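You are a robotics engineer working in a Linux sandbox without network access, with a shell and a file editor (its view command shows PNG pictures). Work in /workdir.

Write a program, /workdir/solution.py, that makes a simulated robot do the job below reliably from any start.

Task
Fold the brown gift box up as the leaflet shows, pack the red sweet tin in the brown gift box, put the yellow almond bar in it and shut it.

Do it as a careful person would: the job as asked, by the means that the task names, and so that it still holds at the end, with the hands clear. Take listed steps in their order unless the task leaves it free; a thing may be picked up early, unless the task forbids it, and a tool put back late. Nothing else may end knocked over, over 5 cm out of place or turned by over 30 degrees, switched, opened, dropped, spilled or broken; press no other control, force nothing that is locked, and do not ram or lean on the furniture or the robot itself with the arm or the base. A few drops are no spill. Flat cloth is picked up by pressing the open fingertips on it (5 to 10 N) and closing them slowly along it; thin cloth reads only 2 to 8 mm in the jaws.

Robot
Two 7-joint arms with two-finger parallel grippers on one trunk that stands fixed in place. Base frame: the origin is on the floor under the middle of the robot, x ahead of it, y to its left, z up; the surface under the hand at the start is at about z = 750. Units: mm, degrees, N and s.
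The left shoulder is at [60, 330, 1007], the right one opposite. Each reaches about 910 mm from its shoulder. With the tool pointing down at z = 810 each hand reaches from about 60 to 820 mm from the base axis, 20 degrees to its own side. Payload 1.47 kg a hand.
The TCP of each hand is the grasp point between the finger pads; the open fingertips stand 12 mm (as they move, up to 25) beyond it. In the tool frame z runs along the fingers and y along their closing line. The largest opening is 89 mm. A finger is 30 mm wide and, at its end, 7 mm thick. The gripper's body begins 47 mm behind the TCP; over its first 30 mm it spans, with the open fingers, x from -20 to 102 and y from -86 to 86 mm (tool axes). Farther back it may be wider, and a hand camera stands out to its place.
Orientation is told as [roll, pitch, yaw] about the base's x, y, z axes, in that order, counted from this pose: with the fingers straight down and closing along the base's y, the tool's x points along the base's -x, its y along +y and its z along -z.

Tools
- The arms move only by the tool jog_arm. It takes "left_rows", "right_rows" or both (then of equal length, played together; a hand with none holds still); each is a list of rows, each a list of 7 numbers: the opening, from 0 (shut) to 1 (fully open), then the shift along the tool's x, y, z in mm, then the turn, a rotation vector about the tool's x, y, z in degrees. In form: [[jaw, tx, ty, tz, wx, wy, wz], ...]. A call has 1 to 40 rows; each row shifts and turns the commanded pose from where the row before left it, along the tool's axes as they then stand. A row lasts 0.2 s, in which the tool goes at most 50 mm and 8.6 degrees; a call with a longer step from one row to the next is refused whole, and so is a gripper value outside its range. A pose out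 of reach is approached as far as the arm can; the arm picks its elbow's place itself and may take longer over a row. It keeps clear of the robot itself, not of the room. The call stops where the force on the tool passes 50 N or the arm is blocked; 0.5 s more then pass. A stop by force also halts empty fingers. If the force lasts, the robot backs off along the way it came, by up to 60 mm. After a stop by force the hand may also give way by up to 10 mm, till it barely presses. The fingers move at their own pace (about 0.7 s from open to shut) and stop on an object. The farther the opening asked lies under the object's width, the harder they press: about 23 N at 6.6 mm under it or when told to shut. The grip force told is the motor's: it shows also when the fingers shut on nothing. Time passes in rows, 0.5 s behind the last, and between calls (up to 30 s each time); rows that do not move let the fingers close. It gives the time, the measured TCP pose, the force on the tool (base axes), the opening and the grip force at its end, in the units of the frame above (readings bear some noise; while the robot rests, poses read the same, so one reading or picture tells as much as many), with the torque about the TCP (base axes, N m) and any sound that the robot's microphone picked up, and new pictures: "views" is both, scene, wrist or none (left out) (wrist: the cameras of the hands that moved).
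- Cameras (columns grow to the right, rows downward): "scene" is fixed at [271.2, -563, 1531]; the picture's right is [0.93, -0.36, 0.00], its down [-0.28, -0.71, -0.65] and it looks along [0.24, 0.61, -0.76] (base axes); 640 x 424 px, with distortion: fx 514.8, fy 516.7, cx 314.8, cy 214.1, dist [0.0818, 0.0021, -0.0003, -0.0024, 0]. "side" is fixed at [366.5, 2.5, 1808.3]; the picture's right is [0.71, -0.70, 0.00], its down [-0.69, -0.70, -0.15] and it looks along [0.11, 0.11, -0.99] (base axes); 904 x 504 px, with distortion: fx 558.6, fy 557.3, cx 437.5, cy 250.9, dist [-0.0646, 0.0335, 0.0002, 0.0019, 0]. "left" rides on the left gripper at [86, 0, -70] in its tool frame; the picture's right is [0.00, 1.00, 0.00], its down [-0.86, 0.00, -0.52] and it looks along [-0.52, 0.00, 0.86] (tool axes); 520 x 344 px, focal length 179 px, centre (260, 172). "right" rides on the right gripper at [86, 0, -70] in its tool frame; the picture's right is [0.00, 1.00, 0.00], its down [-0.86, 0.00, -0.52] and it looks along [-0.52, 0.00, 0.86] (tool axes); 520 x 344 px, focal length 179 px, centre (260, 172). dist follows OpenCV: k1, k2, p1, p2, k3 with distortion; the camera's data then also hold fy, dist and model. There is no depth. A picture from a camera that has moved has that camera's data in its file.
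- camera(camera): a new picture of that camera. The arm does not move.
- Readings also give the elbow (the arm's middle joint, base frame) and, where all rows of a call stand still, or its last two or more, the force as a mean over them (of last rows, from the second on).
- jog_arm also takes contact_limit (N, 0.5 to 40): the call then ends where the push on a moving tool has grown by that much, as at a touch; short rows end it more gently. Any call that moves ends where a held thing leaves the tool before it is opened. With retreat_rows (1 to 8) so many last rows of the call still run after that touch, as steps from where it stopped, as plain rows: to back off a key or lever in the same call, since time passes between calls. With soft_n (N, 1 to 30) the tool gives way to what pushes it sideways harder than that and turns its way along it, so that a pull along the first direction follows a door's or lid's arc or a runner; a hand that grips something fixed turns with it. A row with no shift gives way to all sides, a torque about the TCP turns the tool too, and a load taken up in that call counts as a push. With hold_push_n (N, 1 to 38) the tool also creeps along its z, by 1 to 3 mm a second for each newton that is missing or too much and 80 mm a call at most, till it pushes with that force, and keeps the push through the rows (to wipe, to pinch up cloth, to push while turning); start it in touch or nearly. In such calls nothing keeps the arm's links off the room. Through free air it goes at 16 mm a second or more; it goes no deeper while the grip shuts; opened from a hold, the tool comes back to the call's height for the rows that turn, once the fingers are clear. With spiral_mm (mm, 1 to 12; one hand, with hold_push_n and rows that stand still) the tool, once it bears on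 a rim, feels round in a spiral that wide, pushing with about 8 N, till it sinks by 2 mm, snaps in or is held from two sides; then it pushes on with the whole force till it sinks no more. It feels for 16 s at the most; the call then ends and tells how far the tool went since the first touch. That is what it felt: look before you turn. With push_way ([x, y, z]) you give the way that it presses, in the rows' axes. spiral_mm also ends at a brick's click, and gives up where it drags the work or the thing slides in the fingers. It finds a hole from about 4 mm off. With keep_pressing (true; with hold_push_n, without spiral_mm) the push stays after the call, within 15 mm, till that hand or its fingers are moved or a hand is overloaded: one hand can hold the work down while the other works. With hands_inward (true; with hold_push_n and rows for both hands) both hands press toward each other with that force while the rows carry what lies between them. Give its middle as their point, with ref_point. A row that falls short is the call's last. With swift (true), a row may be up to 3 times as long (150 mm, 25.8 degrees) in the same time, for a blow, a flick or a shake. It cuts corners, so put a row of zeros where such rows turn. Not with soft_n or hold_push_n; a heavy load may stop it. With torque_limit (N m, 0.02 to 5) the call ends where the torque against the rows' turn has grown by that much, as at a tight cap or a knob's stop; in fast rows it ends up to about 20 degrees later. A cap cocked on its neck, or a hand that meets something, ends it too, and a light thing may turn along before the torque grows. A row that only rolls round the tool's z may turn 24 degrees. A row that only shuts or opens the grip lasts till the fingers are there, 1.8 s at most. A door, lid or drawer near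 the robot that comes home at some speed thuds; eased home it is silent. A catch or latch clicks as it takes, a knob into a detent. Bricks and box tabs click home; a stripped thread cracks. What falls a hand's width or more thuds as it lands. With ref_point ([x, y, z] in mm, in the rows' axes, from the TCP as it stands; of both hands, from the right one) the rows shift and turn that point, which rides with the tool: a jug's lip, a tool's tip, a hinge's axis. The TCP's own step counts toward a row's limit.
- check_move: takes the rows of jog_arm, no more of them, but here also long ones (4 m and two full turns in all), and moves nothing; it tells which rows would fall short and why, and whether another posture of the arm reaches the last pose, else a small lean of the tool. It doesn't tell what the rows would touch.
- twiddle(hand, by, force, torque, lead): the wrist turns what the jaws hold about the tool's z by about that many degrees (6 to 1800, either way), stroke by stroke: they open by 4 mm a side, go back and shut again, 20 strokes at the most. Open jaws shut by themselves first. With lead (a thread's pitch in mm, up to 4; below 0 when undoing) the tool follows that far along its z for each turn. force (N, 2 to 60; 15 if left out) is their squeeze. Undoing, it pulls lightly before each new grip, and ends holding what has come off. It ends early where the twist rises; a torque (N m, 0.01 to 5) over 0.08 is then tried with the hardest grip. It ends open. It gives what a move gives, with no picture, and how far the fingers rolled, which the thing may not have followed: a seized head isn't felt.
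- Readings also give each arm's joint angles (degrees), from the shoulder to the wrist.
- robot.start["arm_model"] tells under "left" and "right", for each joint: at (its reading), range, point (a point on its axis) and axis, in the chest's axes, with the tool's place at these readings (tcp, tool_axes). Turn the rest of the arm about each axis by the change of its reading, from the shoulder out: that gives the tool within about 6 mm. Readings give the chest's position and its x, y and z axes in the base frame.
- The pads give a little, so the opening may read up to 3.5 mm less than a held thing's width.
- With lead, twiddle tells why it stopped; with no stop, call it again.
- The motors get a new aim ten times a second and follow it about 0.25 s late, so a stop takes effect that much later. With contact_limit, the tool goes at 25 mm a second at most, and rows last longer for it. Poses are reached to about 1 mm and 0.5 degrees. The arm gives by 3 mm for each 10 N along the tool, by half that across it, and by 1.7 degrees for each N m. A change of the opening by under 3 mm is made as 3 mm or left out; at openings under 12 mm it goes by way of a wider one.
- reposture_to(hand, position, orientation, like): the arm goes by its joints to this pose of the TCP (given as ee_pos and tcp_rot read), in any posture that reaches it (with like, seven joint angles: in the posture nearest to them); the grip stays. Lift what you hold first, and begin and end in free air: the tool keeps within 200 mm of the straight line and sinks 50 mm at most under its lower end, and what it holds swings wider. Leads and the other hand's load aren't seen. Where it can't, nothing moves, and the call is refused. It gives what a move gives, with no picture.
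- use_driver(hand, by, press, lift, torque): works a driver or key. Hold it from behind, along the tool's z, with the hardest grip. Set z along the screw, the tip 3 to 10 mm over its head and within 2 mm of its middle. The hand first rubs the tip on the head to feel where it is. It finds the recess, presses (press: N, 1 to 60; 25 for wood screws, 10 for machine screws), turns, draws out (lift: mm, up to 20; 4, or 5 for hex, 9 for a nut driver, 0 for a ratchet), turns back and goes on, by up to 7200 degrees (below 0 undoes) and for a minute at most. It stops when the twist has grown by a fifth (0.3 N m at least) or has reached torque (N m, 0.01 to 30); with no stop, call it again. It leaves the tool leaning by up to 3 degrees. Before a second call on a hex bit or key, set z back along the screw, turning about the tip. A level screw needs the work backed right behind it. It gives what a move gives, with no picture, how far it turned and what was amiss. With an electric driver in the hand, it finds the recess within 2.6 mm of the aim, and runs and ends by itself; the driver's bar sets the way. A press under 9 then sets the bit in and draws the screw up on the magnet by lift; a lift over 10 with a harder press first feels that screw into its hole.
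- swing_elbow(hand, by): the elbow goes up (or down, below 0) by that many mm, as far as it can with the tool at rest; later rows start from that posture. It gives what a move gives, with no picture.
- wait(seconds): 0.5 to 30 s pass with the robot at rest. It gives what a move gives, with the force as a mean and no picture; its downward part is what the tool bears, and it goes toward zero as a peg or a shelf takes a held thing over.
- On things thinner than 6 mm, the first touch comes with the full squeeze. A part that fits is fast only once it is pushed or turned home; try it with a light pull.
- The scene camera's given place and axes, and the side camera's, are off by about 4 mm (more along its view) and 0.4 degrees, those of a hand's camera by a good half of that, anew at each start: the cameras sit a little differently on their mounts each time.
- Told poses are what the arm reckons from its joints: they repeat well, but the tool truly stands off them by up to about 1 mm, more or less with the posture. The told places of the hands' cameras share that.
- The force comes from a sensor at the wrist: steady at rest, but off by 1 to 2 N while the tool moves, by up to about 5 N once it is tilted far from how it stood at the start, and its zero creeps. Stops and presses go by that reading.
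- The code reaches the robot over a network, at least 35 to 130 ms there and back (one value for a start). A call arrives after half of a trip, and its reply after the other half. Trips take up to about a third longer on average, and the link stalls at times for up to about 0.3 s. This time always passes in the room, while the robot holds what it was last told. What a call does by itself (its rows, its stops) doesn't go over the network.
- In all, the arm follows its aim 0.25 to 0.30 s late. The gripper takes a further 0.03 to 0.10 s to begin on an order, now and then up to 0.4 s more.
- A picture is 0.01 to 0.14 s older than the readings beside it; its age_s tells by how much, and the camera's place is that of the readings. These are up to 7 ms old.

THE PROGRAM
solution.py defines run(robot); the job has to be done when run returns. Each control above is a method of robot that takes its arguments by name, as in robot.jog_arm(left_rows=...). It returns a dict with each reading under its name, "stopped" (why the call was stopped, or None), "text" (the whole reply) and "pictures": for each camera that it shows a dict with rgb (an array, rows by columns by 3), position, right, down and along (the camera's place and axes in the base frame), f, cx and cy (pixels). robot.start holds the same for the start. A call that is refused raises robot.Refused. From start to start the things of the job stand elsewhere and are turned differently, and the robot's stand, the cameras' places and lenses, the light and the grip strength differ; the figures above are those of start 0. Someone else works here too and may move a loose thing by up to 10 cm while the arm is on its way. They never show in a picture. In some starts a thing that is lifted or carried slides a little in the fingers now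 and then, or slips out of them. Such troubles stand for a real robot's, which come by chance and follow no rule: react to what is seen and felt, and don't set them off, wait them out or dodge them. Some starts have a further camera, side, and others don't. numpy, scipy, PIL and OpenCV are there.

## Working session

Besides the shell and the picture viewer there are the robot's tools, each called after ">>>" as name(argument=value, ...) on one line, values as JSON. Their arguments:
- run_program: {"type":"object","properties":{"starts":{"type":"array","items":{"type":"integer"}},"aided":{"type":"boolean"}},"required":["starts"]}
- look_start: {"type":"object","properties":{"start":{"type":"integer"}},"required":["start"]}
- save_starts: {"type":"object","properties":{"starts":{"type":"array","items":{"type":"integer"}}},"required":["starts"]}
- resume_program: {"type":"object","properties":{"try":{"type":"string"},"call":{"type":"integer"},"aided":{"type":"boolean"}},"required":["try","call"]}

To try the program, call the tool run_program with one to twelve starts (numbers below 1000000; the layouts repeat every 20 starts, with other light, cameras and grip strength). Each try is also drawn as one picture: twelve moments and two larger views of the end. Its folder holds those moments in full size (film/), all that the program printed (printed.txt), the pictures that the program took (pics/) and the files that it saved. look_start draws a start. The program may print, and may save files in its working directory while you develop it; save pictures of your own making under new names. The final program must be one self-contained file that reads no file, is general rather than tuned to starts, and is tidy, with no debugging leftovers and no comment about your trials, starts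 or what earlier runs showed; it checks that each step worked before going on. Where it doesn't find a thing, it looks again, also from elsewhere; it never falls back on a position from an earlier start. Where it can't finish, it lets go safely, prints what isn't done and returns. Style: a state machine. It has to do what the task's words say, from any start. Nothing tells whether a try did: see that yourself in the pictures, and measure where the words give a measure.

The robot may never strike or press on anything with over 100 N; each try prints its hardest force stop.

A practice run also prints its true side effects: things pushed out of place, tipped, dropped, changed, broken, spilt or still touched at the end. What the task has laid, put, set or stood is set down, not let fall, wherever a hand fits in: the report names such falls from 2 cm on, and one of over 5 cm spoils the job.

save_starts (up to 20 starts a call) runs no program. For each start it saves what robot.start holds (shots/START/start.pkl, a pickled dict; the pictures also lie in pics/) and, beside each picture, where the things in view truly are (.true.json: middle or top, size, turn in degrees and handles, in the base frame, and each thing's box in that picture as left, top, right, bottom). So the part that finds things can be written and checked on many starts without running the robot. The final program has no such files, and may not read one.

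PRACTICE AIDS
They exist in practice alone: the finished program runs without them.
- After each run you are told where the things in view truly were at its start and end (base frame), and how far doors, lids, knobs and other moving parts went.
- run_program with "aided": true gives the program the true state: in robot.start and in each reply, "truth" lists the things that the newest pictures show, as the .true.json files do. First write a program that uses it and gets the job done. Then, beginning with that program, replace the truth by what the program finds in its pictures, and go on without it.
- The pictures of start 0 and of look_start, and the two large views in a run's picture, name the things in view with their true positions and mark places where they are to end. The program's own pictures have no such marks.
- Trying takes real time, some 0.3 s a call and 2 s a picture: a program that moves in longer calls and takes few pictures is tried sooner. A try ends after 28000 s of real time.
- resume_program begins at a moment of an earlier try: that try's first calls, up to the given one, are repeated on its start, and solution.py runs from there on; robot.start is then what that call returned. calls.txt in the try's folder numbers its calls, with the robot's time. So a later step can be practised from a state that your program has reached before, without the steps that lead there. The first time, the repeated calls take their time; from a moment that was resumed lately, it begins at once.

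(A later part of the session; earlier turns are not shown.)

```bash
cd /workdir && wc -l src/*.py && cat src/a_geo.py src/b_arms.py
```

```text
  142 src/a_geo.py
  129 src/b_arms.py
   60 src/c_eyes.py
  233 src/c_vis.py
  636 src/d_job.py
   11 src/m_fold.py
  112 src/mock.py
   19 src/stest.py
   44 src/vtest.py
   84 src/x_debug.py
   45 src/z_run.py
 1515 total
"""Fold a card gift box, pack a tin and a bar in it and shut it.

Units are mm, degrees, N and s. The box's own frame has its origin in the middle of
its floor, X toward the lid, Y to the left and Z up from the table.
"""
import math
import re
from collections import Counter
from itertools import islice

import cv2
import numpy as np
from scipy import ndimage
from scipy.spatial.transform import Rotation

TABLE = 750.0
REACH = 820.0
SIDE = {'left': 1, 'right': -1}
FULL_OPENING = 88.8
POINTING_DOWN = np.diag([-1.0, 1.0, -1.0])


class Trouble(Exception):
    """A step did not come out as it should."""


# ---------------------------------------------------------------- geometry

def vec(*values):
    return np.array(values, float)


def sin(angle):
    return math.sin(math.radians(angle))


def cos(angle):
    return math.cos(math.radians(angle))


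def turn(x, y, z):
    return Rotation.from_rotvec([x, y, z], degrees=True).as_matrix()


# A hand's pose is [x, y, z, lean x, lean y, yaw, opening in mm]: the place of the TCP, the
# way that the top of the hand leans, and its turn (0 with its camera toward the robot).

def attitude(pose):
    return turn(-pose[4], pose[3], 0) @ turn(0, 0, pose[5]) @ POINTING_DOWN


def pose_of(position, axes, like):
    """The pose with these tool axes, with its opening and its whole turns of yaw as in `like`."""
    up = -axes[:, 2]
    lean = up[:2] / max(np.hypot(*up[:2]), 1e-9) * math.degrees(math.acos(min(1, up[2])))
    toward_robot = turn(-lean[1], lean[0], 0).T @ -axes[:, 0]
    yaw = math.degrees(math.atan2(toward_robot[1], toward_robot[0]))
    return np.r_[position, lean, yaw + 360 * round((like[5] - yaw) / 360), like[6]]


def finger_reach(opening):
    """How far the fingertips stand beyond the TCP."""
    return math.sqrt(55.0 ** 2 - (opening / 2 - 8.9) ** 2) - 30.0


def shifted(pose, by=(0, 0, 0), opening=None):
    return np.r_[pose[:3] + by, pose[3:6], pose[6] if opening is None else opening]


class Frame:
    """A level frame. With side -1 it is mirrored, so that +Y is to the right."""

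    def __init__(self, x, y, yaw, side=1, z=TABLE):
        self.origin, self.yaw, self.side = vec(x, y, z), yaw, side
        self.axes = turn(0, 0, yaw) @ np.diag([1, side, 1])
        self.hand = 'left' if side > 0 else 'right'

    def toward(self, side):
        return Frame(*self.origin[:2], self.yaw, side, self.origin[2])

    def at(self, *local):
        x, y, z = self.point(*local)
        return Frame(x, y, self.yaw, self.side, z)

    def distance(self, other):
        return np.linalg.norm(self.origin - other.origin)

    @property
    def opposite(self):
        return self.toward(-self.side)

    def point(self, *local):
        return self.origin + self.axes @ vec(*local)

    def local(self, point):
        return self.axes.T @ (np.asarray(point, float) - self.origin)

    def pose(self, at, lean=(0, 0), yaw=0, opening=0, spot=(0, 0)):
        """The pose that brings a spot of the fingertips (tool x, y from their middle) to `at`."""
        pose = np.r_[0, 0, 0, (self.axes @ vec(*lean, 0))[:2], yaw * self.side + self.yaw, opening]
        pose[:3] = self.point(*at) - attitude(pose) @ vec(spot[0], spot[1] * self.side, finger_reach(opening))
        return pose

    def moved(self, pose, *by):
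        return shifted(pose, self.axes @ vec(*by))

    def swung(self, pose, about, *by):
        """The pose turned about a point of this frame, by a rotation vector in its axes."""
        rotation, centre = self.axes @ turn(*by) @ self.axes.T, self.point(*about)
        return pose_of(centre + rotation @ (pose[:3] - centre), rotation @ attitude(pose), pose)


def across(*half):
    """An outline that is symmetric about the X axis, from its left half."""
    return list(half) + [(x, -y) for x, y in reversed(half)]


def cut_blank():
    """Each panel's parent, a point of its crease, the way it extends from there, and its outline."""
    panels = {
        'floor': (None, (0, 0), (1, 0), across((-64, 97.7), (64, 97.7))),
        'front': ('floor', (-64, 0), (-1, 0), across((-127, 94.5), (-64, 94.5))),
        'back': ('floor', (64, 0), (1, 0), across((64, 94.5), (127, 94.5))),
        'lid': ('back', (127, 0), (1, 0), across((127, 87), (251.5, 87))),
        'tuck': ('lid', (251.5, 0), (1, 0), across((251.5, 82), (289.5, 82), (303.5, 76), (309.5, 62))),
    }
    ear = [(67, 94.5), (67, 150), (71, 154.5), (108.5, 154.5), (122.5, 130), (125, 94.5)]
    wing = [(130, 87), (134, 102), (145, 115), (154, 123), (169, 133), (183, 141), (226, 141), (246, 87)]
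    for s in (1, -1):
        for name, parent, crease, outline in (
                ('front ear', 'front', 94.5, [(-x, y) for x, y in ear]),
                ('back ear', 'back', 94.5, ear),
                ('wing', 'lid', 87, wing),
                ('outer', 'floor', 97.7, [(-65, 97.7), (-65, 161), (65, 161), (65, 97.7)]),
                ('top', ('outer', s), 161, [(-62, 161), (-62, 168.3), (62, 168.3), (62, 161)]),
                ('inner', ('top', s), 168.3, [(-61, 168.3), (-58, 229), (58, 229), (61, 168.3)])):
            panels[name, s] = (parent, (0, crease * s), (0, s), [(x, y * s) for x, y in outline])
    return panels


PANELS = cut_blank()
SIDE_WALLS = {(part, s) for part in ('outer', 'top', 'inner') for s in (1, -1)}

# ---------------------------------------------------------------- arms

class Arms:
    """Moves the hands along lists of poses, and keeps track of where they are told to be."""

    GIVE = 0.45  # mm that a pressing hand is held back from its aim by each newton
    POSTURE = [60, -25, -30, 118, -12, 82, -142]

    def __init__(self, robot):
        self.robot, self.reading = robot, robot.start
        self.aim = {hand: vec(0, 0, 0, 0, 0, 0, self.opening(hand)) for hand in SIDE}
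        self.aim = {hand: self.measured(hand) for hand in SIDE}
        self.unsure, self.clicks, self.carrying = set(), 0, False

    def force(self, hand):
        return vec(*self.reading[hand + '_force'])

    def opening(self, hand):
        return min(FULL_OPENING, self.reading[hand + '_gripper_width'])

    def measured(self, hand):
        rotation = Rotation.from_euler('xyz', self.reading[hand + '_tcp_rot'], degrees=True).as_matrix()
        return pose_of(self.reading[hand + '_ee_pos'], rotation @ POINTING_DOWN, self.aim[hand])

    def fingertip(self, frame, spot=(0, 0)):
        """Where a spot of the fingertips of the frame's hand is, in that frame."""
        pose = self.measured(frame.hand)
        reach = finger_reach(self.opening(frame.hand))
        return frame.local(pose[:3] + attitude(pose) @ vec(spot[0], spot[1] * frame.side, reach))

    def call(self, control, **arguments):
        try:
            self.reading = getattr(self.robot, control)(**arguments)
        except self.robot.Refused as refusal:
            raise Trouble(f'the robot refused a move ({refusal})')
        self.clicks += sum(line.count('click') for line in re.findall(r'heard:.*', self.reading['text']))
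        return self.reading

    def rows_along(self, hand, way, step, swing):
        path = [self.aim[hand]]
        for goal in way:
            start = path[-1]
            change = goal[:6] - start[:6]
            count = max(1, math.ceil(max(np.linalg.norm(change[:3]) / step,
                                         (np.linalg.norm(change[3:5]) + abs(change[5])) / swing) - 1e-6))
            path += [np.r_[start[:6] + change * k / count, goal[6]] for k in range(1, count + 1)]
        return path[1:]

    def move(self, ways, step=40, swing=8, rest=0, **options):
        """Play the ways (hand: poses) together. Tells whether they were played to their end."""
        paths = {hand: self.rows_along(hand, way, step, swing) for hand, way in ways.items()}
        count = max(map(len, paths.values())) + rest
        paths = {hand: path + path[-1:] * (count - len(path)) for hand, path in paths.items()}
        done = 0
        for _ in range(count // 40 + 5):
            parts = {hand: [self.aim[hand]] + path[done:done + 40] for hand, path in paths.items()}
            rows = {hand + '_rows': [self.row(a, b) for a, b in zip(part, part[1:])] for hand, part in parts.items()}
            reply = self.call('jog_arm', **rows, **options)
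            self.take_stock(parts, 'hold_push_n' in options)
            stop = reply['stopped']
            if 'out of reach' in reply['text']:
                raise Trouble('a pose was out of reach')
            if stop and 'left the tool' in stop:
                if self.carrying:
                    raise Trouble('a thing slipped out of the fingers')
                if 'hold_push_n' in options:
                    return False
                done += max(1, int(re.search(r'row (\d+)', stop).group(1)) - 1)
            elif stop and 'contact_limit' in options:
                return False
            elif stop:
                raise Trouble(stop)
            else:
                done += 40
            if done >= count:
                return True
            for hand, path in paths.items():
                path[done] = self.rows_along(hand, [path[done]], step * 1.2, swing * 1.05)[0]
        raise Trouble('a move kept being stopped')

    @staticmethod
    def row(start, end):
        axes = attitude(start).T
        rotation = Rotation.from_matrix(axes @ attitude(end)).as_rotvec(degrees=True)
        return [float(v) for v in np.r_[end[6] / FULL_OPENING, axes @ (end[:3] - start[:3]), rotation]]

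    def take_stock(self, parts, pressing):
        """Work out the robot's own aim after a call: stops and presses move it off the one given."""
        for hand, part in parts.items():
            self.aim[hand] = part[-1]
            pose = self.measured(hand)
            if pressing:
                self.aim[hand] = shifted(pose, -self.GIVE * self.force(hand))
                self.unsure.add(hand)
            elif (hand in self.unsure and np.linalg.norm(self.force(hand)) < 5
                  and np.linalg.norm(pose[:3] - part[0][:3]) > 15):
                self.aim[hand] = pose
                self.unsure.discard(hand)
        if self.reading['stopped'] or 'out of reach' in self.reading['text']:
            self.aim = {hand: self.measured(hand) for hand in SIDE}
            self.unsure = set(SIDE)

    def go(self, frame, *way, **options):
        return self.move({frame.hand: way}, **options)

    def fly(self, ways, **options):
        return self.move(ways, step=80, swing=18, swift=True, **options)

    def press(self, frame, force, way=(0, 0, -1), rest=2):
        """Push along `way` with this force, and keep it up until the hand is moved."""
        pose = self.aim[frame.hand]
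        self.go(frame, pose, rest=rest, hold_push_n=force, keep_pressing=True,
                push_way=[float(v) for v in attitude(pose).T @ frame.axes @ vec(*way)])

    def jaws(self, frame, opening, rest=0):
        self.go(frame, shifted(self.aim[frame.hand], opening=opening), rest=rest)

    def back_off(self, frame, *by):
        self.go(frame, frame.moved(self.measured(frame.hand), *by))

    def reposture(self, hand, position):
        self.call('reposture_to', hand=hand, position=[float(v) for v in position], orientation=[0, 0, 0], like=self.POSTURE)
        self.aim[hand][5] = 0
        self.aim[hand] = self.measured(hand)

    def wait(self, seconds):
        self.call('wait', seconds=seconds)
```

```bash
cd /workdir && cat src/c_vis.py
```

```text
# ---------------------------------------------------------------- vision

class Shape:
    """A thing made of flat panels joined by creases, with the ranges of hue that it shows."""

    def __init__(self, panels, hues, height, thickness):
        self.panels, self.hues, self.height, self.thickness = panels, hues, height, thickness
        self.rims = {name: self.along_rim(np.array(panel[3], float)) for name, panel in panels.items()}

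    @staticmethod
    def along_rim(outline):
        """Points along a convex outline, and the way out of it at each."""
        points, outward = [], []
        for start, end in zip(outline, np.roll(outline, -1, 0)):
            length = np.linalg.norm(end - start)
            count = math.ceil(length / 6)
            normal = vec(end[1] - start[1], start[0] - end[0]) / length
            points += [start + (end - start) * (k + 0.5) / count for k in range(count)]
            outward += [normal * np.sign(normal @ (start - outline.mean(0)))] * count
        return np.array(points), np.array(outward)

    def placed(self, frame, angles):
        """Each panel's axes and origin, with its creases folded by these angles."""
        placed = {None: (frame.axes, frame.point(0, 0, self.height))}
        for name, (parent, crease, (dx, dy), _) in self.panels.items():
            axes, origin = placed[parent]
            folded = axes @ turn(dy * angles.get(name, 0), -dx * angles.get(name, 0), 0)
            placed[name] = folded, origin + (axes - folded) @ vec(*crease, 0)
        del placed[None]
        return placed

    def probes(self, frame, angles):
        """Points spread over all panels, and points around the shape's outside, if it has a plain one."""
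        points = []
        for name, (axes, origin) in self.placed(frame, angles).items():
            rim = self.rims[name][0]
            middle, count = rim.mean(0), round(cv2.contourArea(rim.astype(np.float32)) ** 0.5 / 8)
            points += [origin + axes[:, :2] @ (middle + (rim[k * len(rim) // count] - middle) * (0.8, 0.45)[k % 2])
                       for k in range(count)]
        return np.array(points), np.zeros((0, 3))

    def covers(self, placed, eye, points):
        """Whether the rays from the eye through these points meet any panel."""
        hit = np.zeros(len(points), bool)
        for name, (axes, origin) in placed.items():
            start, rays = (eye - origin) @ axes, (points - eye) @ axes
            reach = -start[2] / (rays[:, 2] + 1e-9)
            rim, outward = self.rims[name]
            beyond = (start[:2] + reach[:, None] * rays[:, :2]) @ outward.T - (rim * outward).sum(1)
            hit |= (reach > 0) & (beyond.max(1) < 2 * self.thickness / 3)
        return hit

    def hangs_on(self, name, crease):
        return name is not None and (name == crease or self.hangs_on(self.panels[name][0], crease))


class Item(Shape):
    """A small block to be packed. Where only its lid is coloured, `lid` is that lid's height."""

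    def __init__(self, name, size, hues, corner=0, lid=0):
        self.name, (self.length, self.width, height) = name, size
        x, y = self.length / 2, self.width / 2
        top = across((-x, y - corner), (corner - x, y), (x - corner, y), (x, y - corner)) if corner else across((-x, y), (x, y))
        panels = {'top': (None, (0, 0), (1, 0), top)}
        for s in () if lid else (1, -1):
            panels['end', s] = ('top', (s * x, 0), (s, 0), across((s * x, y), (s * (x + height), y)))
            panels['side', s] = ('top', (0, s * y), (0, s),
                                 [(-x, s * y), (x, s * y), (x, s * (y + height)), (-x, s * (y + height))])
        self.angles = {name: -90 for name in panels if name != 'top'}
        super().__init__(panels, hues, height - lid / 2, lid)

    def probes(self, frame, angles):
        rim, outward = self.rims['top']
        return [np.array([frame.point(*point, self.height) for point in points])
                for points in ((rim - 8 * outward)[::4], (rim + 14 * outward)[::4])]


class View:
    """A picture, with the place of its camera."""

    def __init__(self, camera, picture, white=None):
        self.camera, self.picture, self.on_hand = camera, picture, camera in SIDE
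        self.told_axes = np.array([picture[key] for key in ('right', 'down', 'along')], float).T
        self.mount(np.zeros(6))
        red, green, blue = np.log(cv2.GaussianBlur(picture['rgb'].astype(np.float32), (0, 0), 0.7) + 4).transpose(2, 0, 1)
        tones = np.array([red - blue, green - blue, blue])
        if white is None:
            table = np.stack(np.meshgrid(np.arange(400, 700, 10.0), np.arange(-450, 450, 10.0), TABLE), -1).reshape(-1, 3)
            seen = np.array([self.sample(tone, table) for tone in tones]).T
            seen = seen[~np.isnan(seen[:, 0])]
            white = np.median(seen[seen[:, 2] >= np.median(seen[:, 2])], 0) if len(seen) else vec(0, 0, 5.2)
        self.white = white
        redness, greenness, self.light = tones - white[:, None, None]
        self.hue, self.colour = np.degrees(np.arctan2(greenness, redness)), np.hypot(redness, greenness)

    def mount(self, error):
        """Correct the camera's place by a shift and a turn in its own axes."""
        self.place = self.picture['position'] + self.told_axes @ error[:3]
        self.axes = self.told_axes @ turn(*error[3:])

    def sample(self, image, points):
        """The image's values where these points show; NaN where they are out of view."""
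        local = (points - self.place) @ self.axes
        x, y = np.moveaxis(local[..., :2] / np.maximum(local[..., 2:], 1e-3), -1, 0)
        k1, k2, p1, p2, k3 = self.picture.get('dist', np.zeros(5))
        r2 = np.minimum(x * x + y * y, 4)
        bulge = 1 + r2 * (k1 + r2 * (k2 + r2 * k3))
        column = (x * bulge + 2 * p1 * x * y + p2 * (r2 + 2 * x * x)) * self.picture['f'] + self.picture['cx']
        row = (y * bulge + p1 * (r2 + 2 * y * y) + 2 * p2 * x * y) * self.picture.get('fy', self.picture['f']) + self.picture['cy']
        return ndimage.map_coordinates(image, [row - 0.5, column - 0.5], order=1, cval=np.nan)

    def paint(self, hues):
        """1 where the picture has one of these hues, 0 elsewhere, and NaN where a gripper may be in the way."""
        within = np.max([np.minimum(self.hue - low, high - self.hue) for low, high in hues], 0)
        paint = np.clip((self.colour - 0.16) / 0.14, 0, 1) * np.clip(within / 3 + 0.5, 0, 1)
        paint[(self.light < -1.4) & (self.colour < 0.3)] = np.nan
        if self.on_hand:
            paint[int(0.85 * len(paint)):] = np.nan
        return paint


def search(shape, angles, views, around, radius, swing):
    """The places within a radius and a swing of yaw around a frame where the shape's colours show, best first."""
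    steps, yaws = np.arange(-radius, radius + 1, 10), around.yaw + np.arange(-swing, swing + 1, 6)
    grid = np.stack(np.meshgrid(steps, steps, 0), -1).reshape(-1, 3) + around.origin
    grid = grid[np.hypot(*grid[:, :2].T) < REACH]
    paints = [view.paint(shape.hues) for view in views]

    def share(points):
        seen = np.hstack([view.sample(paint, grid[:, None] + points) for view, paint in zip(views, paints)])
        return np.nansum(seen, 1) / ((~np.isnan(seen)).sum(1) + 0.15 * len(points) + 0.01)

    scores = np.array([np.subtract(*map(share, shape.probes(Frame(0, 0, yaw, z=0), angles))) for yaw in yaws])
    while scores.max() > 0.25:
        yaw, place = np.unravel_index(scores.argmax(), scores.shape)
        yield Frame(*grid[place, :2], yaws[yaw], z=around.origin[2])
        scores[:, np.linalg.norm(grid - grid[place], axis=1) < 50] = 0


def outline_errors(shape, placed, view, paint, reach):
    """Where the shape should stand out against its background: the points, their panels, the way out
    of the shape there (one pixel long), and by how many pixels the picture's edge lies beyond them."""
    names = [name for name in placed for _ in shape.rims[name][0]]
    points, outward, normals = (np.vstack(part) for part in zip(*[
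        (origin + shape.rims[name][0] @ axes[:, :2].T, shape.rims[name][1] @ axes[:, :2].T,
         np.tile(axes[:, 2], (len(shape.rims[name][0]), 1))) for name, (axes, origin) in placed.items()]))
    rays = points - view.place
    across_ray = np.cross(rays, np.cross(normals, outward))
    across_ray *= (np.sign((across_ray * outward).sum(1)) / np.linalg.norm(across_ray, axis=1))[:, None]
    points = points + across_ray * np.abs((across_ray * normals).sum(1, keepdims=True)) * shape.thickness / 2
    pixel = across_ray * np.linalg.norm(rays, axis=1, keepdims=True) / view.picture['f']
    free = ~np.isnan(view.sample(view.hue, points)) & (np.linalg.norm(rays, axis=1) > 60)
    for gap in (2, 5):
        free[free] = ~shape.covers(placed, view.place, (points + across_ray * shape.thickness + gap * pixel)[free])
    points, pixel, names = points[free], pixel[free], [name for name, keep in zip(names, free) if keep]
    steps = np.arange(-reach - 3, reach + 3, 0.5) + 0.25
    profile = view.sample(paint, points[:, None] + steps[:, None] * pixel[:, None])
    means = np.lib.stride_tricks.sliding_window_view(profile, 6, axis=1).mean(2)
    inside, outside, offsets = means[:, :-6], means[:, 6:], steps[6:-5] - 0.25
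    drop = np.nan_to_num(inside - outside)
    best = np.arange(len(points)), (drop * (1 - 0.3 * (offsets / reach) ** 2)).argmax(1)
    errors = np.where(drop[best] > 0.6, offsets[best[1]] + 3 * (inside + outside - 1)[best], np.inf)
    errors[np.isnan(profile[:, len(steps) // 2 - 4:len(steps) // 2 + 4]).any(1) & np.isinf(errors)] = np.nan
    return points, names, pixel, errors


class Fit:
    """A shape's place, and the angles of its loose creases, fitted to its outline in some views.
    The errors of the cameras' mounts are fitted along, starting from what is known of them."""

    def __init__(self, shape, views, frame, angles, loose, mounts):
        creases, known = list(loose), len(mounts.errors)
        guess = np.r_[mounts.errors, frame.origin[:2], frame.yaw, [angles.get(name, 0) for name in creases]]
        prior = np.diag(np.r_[np.zeros(known), 1 / vec(60, 60, 30, *loose.values()) ** 2])
        prior[:known, :known] = np.linalg.inv(mounts.doubt)
        paints, state = [view.paint(shape.hues) for view in views], guess.copy()
        for reach in (20, 16, 12, 9, 6, 5, 4, 4, None):
            self.frame = Frame(*state[known:known + 3], z=frame.origin[2])
            self.angles = {**angles, **dict(zip(creases, state[known + 3:]))}
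            if reach is None:
                break
            placed = shape.placed(self.frame, self.angles)
            normal, pull, self.matched, self.expected = prior.copy(), prior @ (guess - state), 0, 0
            for view, paint in zip(views, paints):
                own = mounts.part(view.camera)
                view.mount(state[own])
                points, names, pixel, errors = outline_errors(shape, placed, view, paint, reach)
                slope = pixel / (pixel ** 2).sum(1, keepdims=True)

                def turning(centre, axis):
                    return np.radians(np.cross(points - centre, slope) @ axis)

                rates = np.zeros((len(points), len(state)))
                rates[:, own] = -np.c_[slope @ view.axes, turning(view.place, view.axes)]
                rates[:, known:known + 3] = np.c_[slope[:, :2], turning(self.frame.origin, vec(0, 0, 1))]
                for k, crease in enumerate(creases):
                    (axes, origin), (_, at, (dx, dy), _) = placed[crease], shape.panels[crease]
                    moved = {name: shape.hangs_on(name, crease) for name in placed}
                    rates[:, known + 3 + k] = (turning(origin + axes @ vec(*at, 0), axes @ vec(dy, -dx, 0))
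                                               * [moved[name] for name in names])
                found = np.isfinite(errors)
                weights = 1 / (1 + (errors[found] / (reach / 4)) ** 2) / (reach / 1.6) ** 2
                normal += rates[found].T * weights @ rates[found]
                pull += rates[found].T * weights @ errors[found]
                self.matched += (np.abs(errors) < 2).sum()
                self.expected += (~np.isnan(errors)).sum()
            doubt = np.linalg.inv(normal)
            state += doubt @ pull
        self.mounts = Mounts(state[:known], doubt[:known, :known])
        self.doubt = dict(zip(['x', 'y', 'yaw'] + creases, np.sqrt(np.diag(doubt))[known:]))
        self.share = self.matched / max(self.expected, 1)
        self.score = self.matched - (self.expected - self.matched) / 2


class Mounts:
    """What is known of how far each camera sits off its told place: a shift and a turn, with their covariance."""

    CAMERAS = {'left': 0.6, 'right': 0.6, 'scene': 1, 'side': 1}

    def __init__(self, errors=None, doubt=None):
        usual = np.concatenate([size * vec(3, 3, 5, 0.35, 0.35, 0.35) for size in self.CAMERAS.values()])
        self.errors = 0 * usual if errors is None else errors
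        self.doubt = np.diag(usual ** 2) if doubt is None else doubt + np.diag((usual * 0.1) ** 2)

    def part(self, camera):
        first = 6 * list(self.CAMERAS).index(camera)
        return slice(first, first + 6)


BOX = Shape(PANELS, [(24, 36)], 1.5, 3)
TIN = Item('the tin', (92, 56, 20), [(-4, 19)], corner=6, lid=5)
BAR = Item('the bar', (110, 44, 18), [(17, 28), (35, 47)])
```

```bash
cd /workdir && cat src/c_eyes.py src/z_run.py src/x_debug.py; cat dv.sh fin.sh src/dv.sh src/fin.sh 2>/dev/null
```

```text
class Eyes:
    """Takes pictures and finds things in them."""

    def __init__(self, robot):
        self.robot, self.mounts, self.whites = robot, Mounts(), {}
        self.cameras = list(robot.start['pictures'])
        self.views = [self.view(camera, picture) for camera, picture in robot.start['pictures'].items()]

    def view(self, camera, picture):
        view = View(camera, picture, self.whites.get(camera))
        view.mount(self.mounts.errors[self.mounts.part(camera)])
        self.whites[camera] = view.white
        return view

    def look(self, *cameras):
        self.views = [self.view(camera, self.robot.camera(camera=camera)['pictures'][camera])
                      for camera in cameras or self.cameras]

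    def table_edge(self, behind):
        """A frame on the table's front edge, straight in front of a point; X leads onto the table."""
        xs, ys = np.arange(behind[0] - 300, behind[0] - 90), np.arange(-400.0, 401, 8)
        best = (0, None)
        for yaw in np.arange(-15, 15.1, 0.75):
            points = np.stack(np.broadcast_arrays(xs[:, None] - ys * sin(yaw), behind[1] + ys * cos(yaw), TABLE), -1)
            rise = np.zeros(len(xs) - 4)
            for view in self.views:
                light = view.sample(view.light, points)
                rise += np.nansum(np.clip(light[4:] - light[:-4], -0.12, 0.12) * (light[4:] > -0.8), 1)
            if rise.max() > best[0]:
                best = rise.max(), Frame(xs[rise.argmax() + 2], behind[1], yaw)
        return best[1] if best[0] > 5 else None

    def find_box(self, around, radius, swing, outcomes):
        """The box's fit near a frame, for the best of some sets of angles; the first set is the likeliest."""
        def fitted(frame, angles):
            loose = {name: 10 if name in angles and name not in SIDE_WALLS else 2 for name in PANELS if name != 'floor'}
            return Fit(BOX, self.views, frame, angles, loose, self.mounts)

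        starts = [around, *islice(search(BOX, outcomes[0], self.views, around, radius, swing), 1)]
        fit = max((fitted(start, outcomes[0]) for start in starts), key=lambda fit: fit.score)
        rivals = [fitted(fit.frame, angles) for angles in outcomes[1:]]
        fit = max([fit] + [rival for rival in rivals if rival.score > fit.score + 20], key=lambda fit: fit.score)
        if fit.matched < 120 or fit.share < 0.3:
            return None
        if fit.share > 0.6:
            self.mounts = fit.mounts
        return fit

    def find_item(self, item, around, radius, swing=90):
        """The item's frame, from the one picture that shows it best and nearest."""
        best = 0, None
        for view in self.views:
            for start in islice(search(item, item.angles, [view], around, radius, swing), 3):
                fit = Fit(item, [view], start, item.angles, {}, self.mounts)
                merit = fit.score / np.linalg.norm(view.place - fit.frame.origin)
                if fit.matched > 20 and fit.share > 0.55 and merit > best[0]:
                    best = merit, fit.frame
        return best[1]


# ---------------------------------------------------------------- the state machine

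# Each step: what it does, the state that checks it, and the states that carry it out.
STEPS = (
    ('find the box', Job.survey),
    ('raise the front wall', Job.check_front, Job.pull_to_edge, Job.raise_front),
    ('raise the back wall', Job.check_back, Job.raise_back),
    ('fold the ears in', Job.check_ears, Job.fold_ears),
    ('roll the side walls in', Job.check_side, Job.raise_side, Job.gather_side, Job.seat_side),
    ("fold the lid's flaps", Job.check_lid_flaps, Job.fold_lid_flaps),
    ('pack the tin and the bar', Job.check_packed, Job.pick_up, Job.put_in),
    ('shut the lid', Job.check_shut, Job.shut),
)
MOST_VISITS = 6


def run(robot):
    job, visits = Job(robot), Counter()
    state, troubled = job.survey, False
    while state:
        number = next(k for k, step in enumerate(STEPS) if state.__func__ in step)
        aim, check = STEPS[number][:2]
        visit = state.__name__, job.side, len(job.to_pack)
        visits[visit] += 1
        if visits[visit] > MOST_VISITS:
            give_up(job, [step[0] for step in STEPS[number:]])
            return
        try:
            if troubled:
                job.recover()
            state, troubled = state(), False
        except Trouble as trouble:
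            print(f'While trying to {aim}: {trouble}.')
            state, troubled = getattr(job, check.__name__), True
    print('The box is folded, packed and shut.')


def give_up(job, left_to_do):
    try:
        job.clear_hands()
    except Trouble as trouble:
        print(f'While clearing the hands: {trouble}.')
    print('Not done: ' + ', '.join(left_to_do) + '.')


# ================================================================ DEV ONLY
import pickle, inspect, traceback, time
np.set_printoptions(precision=1, suppress=True, linewidth=200)
_LOG, _J = open('log.txt', 'w'), open('joints.txt', 'w')
def log(*a):
    _LOG.write(' '.join(str(x) for x in a) + '\n'); _LOG.flush()
TRUTH, SPY, SAVE, STOP_AT, MAX_TROUBLE = {}, [None], True, None, 3
short = lambda k: k.replace('left ', 'L').replace('right ', 'R').replace(' wall', '').replace('wall ', '').replace('front ', 'f').replace('back ', 'b').replace('lid ', '').replace(' flap', '')
class Spy:
    def __init__(s, robot):
        s.r = robot; s.start = robot.start; s.Refused = robot.Refused; s.n = 0; s.t = 0; s.ang = {}; s.pos = {}; s.note(robot.start)
    def note(s, rep):
        for t in (rep.get('truth') or []) if not isinstance(rep.get('truth'), dict) else rep['truth'].get('things', []):
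            if t['name'] != 'lid': TRUTH[t['name'].replace('brown gift box ', '')] = dict(t, n=s.n)
        s.t = rep.get('clock', s.t); out = []
        for k, t in sorted(TRUTH.items()):
            if 'now' in t:
                if abs(t['now'] - s.ang.get(k, 0)) > 2.5: s.ang[k] = t['now']; out.append(f"{short(k)}={t['now']:.0f}")
            elif 'centre' in t:
                p = np.r_[t['centre'], t.get('yaw', 0), t.get('tilt', 0)]
                if k in s.pos and np.abs(p - s.pos[k]).max() > 4: out.append(f'{k[-3:]}{p.astype(int)}'.replace('  ', ' '))
                if k not in s.pos or np.abs(p - s.pos[k]).max() > 4: s.pos[k] = p
        return ' '.join(out)
    def __getattr__(s, name):
        def f(**kw):
            rep = getattr(s.r, name)(**kw); s.n += 1; change = s.note(rep); text = rep.get('text', '')
            where = [f'{x.function}:{x.lineno}' for x in inspect.stack(0) if type(x.frame.f_locals.get('self')).__name__ == 'Job' and not x.function.startswith(('<', 'w_'))]
            if 'left_joint angles' in rep: _J.write(f"{s.n} {name} t={s.t} L {np.round(rep['left_joint angles']).astype(int)} {np.round(rep['left_ee_pos'])} R {np.round(rep['right_joint angles']).astype(int)} {np.round(rep['right_ee_pos'])}\n"); _J.flush()
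            odd = [l[:120] for l in text.split('\n') if 'out of reach' in l or 'heard' in l]
            hands = ' '.join(f"{h[0]}:F{np.round(rep[h + '_force']).astype(int)}w{rep[h + '_gripper_width']:.1f}" for h in SIDE if h + '_rows' in kw)
            if name != 'camera' or change: log(f'  [{s.n}] t={s.t} {where[:1] and where[0]} {re.sub(" +", " ", hands)} {change}', ('STOP ' + rep['stopped'][:90]) if rep.get('stopped') else '', odd or '')
            return rep
        return f
_find_box, _find_item, _run = Eyes.find_box, Eyes.find_item, run
def w_find_box(self, around, radius, swing, outcomes):
    fit = _find_box(self, around, radius, swing, outcomes); b = TRUTH.get('brown gift box')
    if SAVE and getattr(self, 'saved', None) is not self.views:
        self.saved = self.views
        pickle.dump(dict(pics={v.camera: v.picture for v in self.views}, truth=dict(TRUTH), outcomes=[dict(o) for o in outcomes], around=(*around.origin[:2], around.yaw), mounts=(self.mounts.errors, self.mounts.doubt), whites=self.whites), open(f'look{SPY[0].n:03d}.pkl', 'wb'))
    if not fit: log('   BOX not found'); return fit
    p = np.r_[fit.frame.origin[:2], fit.frame.yaw]; keys = {k for o in outcomes[1:] for k in o if o[k] != outcomes[0].get(k)}
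    log('   BOX', p, 'err', p - np.r_[b['centre'][:2], b['yaw'] + 90] if b else '', f'{fit.matched}/{fit.expected}', ' '.join(f'{k}={fit.angles[k]:.0f}' for k in keys))
    return fit
def w_find_item(self, item, around, radius, swing=90):
    f = _find_item(self, item, around, radius, swing); t = TRUTH.get('red sweet tin' if item is TIN else 'yellow almond bar')
    if SAVE: pickle.dump(dict(pics={v.camera: v.picture for v in self.views}, truth=dict(TRUTH), around=(*around.origin, around.yaw), mounts=(self.mounts.errors, self.mounts.doubt), whites=self.whites), open(f'item{SPY[0].n:03d}.pkl', 'wb'))
    log('   ITEM', item.name, f and np.r_[f.origin, f.yaw], 'err', np.r_[f.origin[:2] - t['centre'][:2], (f.yaw - t['yaw'] + 90) % 180 - 90] if f and t else '')
    return f
Eyes.find_box, Eyes.find_item = w_find_box, w_find_item
class Quit(Exception): pass
def _wrap(name):
    inner = getattr(Job, name)
    def w_state(self):
        log('--', name, self.side)
        if name == STOP_AT: raise Quit
        if SAVE: pickle.dump(dict({k: ((*v.origin, v.yaw, v.side) if isinstance(v, Frame) else v) for k, v in vars(self).items() if k in ('box', 'edge', 'spot', 'angles', 'side', 'holder', 'eared', 'walled', 'packed_side')}, left=len(self.to_pack), aim=self.arms.aim, carrying=self.arms.carrying, mounts=(self.eyes.mounts.errors, self.eyes.mounts.doubt), whites=self.eyes.whites, state=name), open(f'state{SPY[0].n:03d}.pkl', 'wb'))
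        try: return inner(self)
        except Trouble as e:
            log('TROUBLE', e); self.troubles = getattr(self, 'troubles', 0) + 1
            if self.troubles > MAX_TROUBLE: raise Quit
            raise
    w_state.__name__ = name; setattr(Job, name, w_state); return w_state
STEPS = tuple((s[0], *[_wrap(f.__name__) for f in s[1:]]) for s in STEPS); _wrap('recover')
RESUME = None
_survey = Job.survey
def w_survey(self):
    if not RESUME: return _survey(self)
    d = pickle.loads(RESUME)
    for k in ('box', 'edge', 'spot'): setattr(self, k, d[k] and Frame(d[k][0], d[k][1], d[k][3], d[k][4], d[k][2]))
    for k in ('angles', 'side', 'holder', 'eared', 'walled', 'packed_side'): setattr(self, k, d[k])
    self.to_pack = self.to_pack[2 - d['left']:]; self.arms.aim = d['aim']; self.arms.carrying = d['carrying']
    self.arms.aim = {h: self.arms.measured(h) for h in SIDE}; self.arms.unsure = set(SIDE)
    self.eyes.mounts.errors, self.eyes.mounts.doubt = d['mounts']; self.eyes.whites = d['whites']; self.eyes.cameras = list(d['whites']); self.looked_after = None
    return getattr(self, globals().get('RESUME_STATE', d['state']))
w_survey.__name__ = 'survey'; Job.survey = w_survey; STEPS = ((STEPS[0][0], w_survey),) + STEPS[1:]
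def run(robot):
    SPY[0] = Spy(robot)
    if 'pictures' not in robot.start or not robot.start['pictures']: robot.start['pictures'] = {}
    try: _run(SPY[0])
    except Quit: log('QUIT')
    except Exception: log(traceback.format_exc()); raise
    log('END', SPY[0].t, ' '.join(f"{short(k)}={t['now']:.0f}" for k, t in sorted(TRUTH.items()) if 'now' in t))
#!/bin/bash
# dv.sh [python overrides] [state pkl]: dev build with logging.   fin.sh: final build
cd /workdir/src && cat a_geo.py b_arms.py c_vis.py c_eyes.py d_job.py z_run.py x_debug.py > ../solution.py && echo "$1" >> ../solution.py
if [ -n "$2" ]; then python3 -c "import sys; print('RESUME =', repr(open(sys.argv[1],'rb').read()))" "$2" >> ../solution.py; fi
python3 -m py_compile ../solution.py && echo built
#!/bin/bash
cd /workdir/src && cat a_geo.py b_arms.py c_vis.py c_eyes.py d_job.py z_run.py > ../solution.py && python3 -m py_compile ../solution.py && echo built final
```

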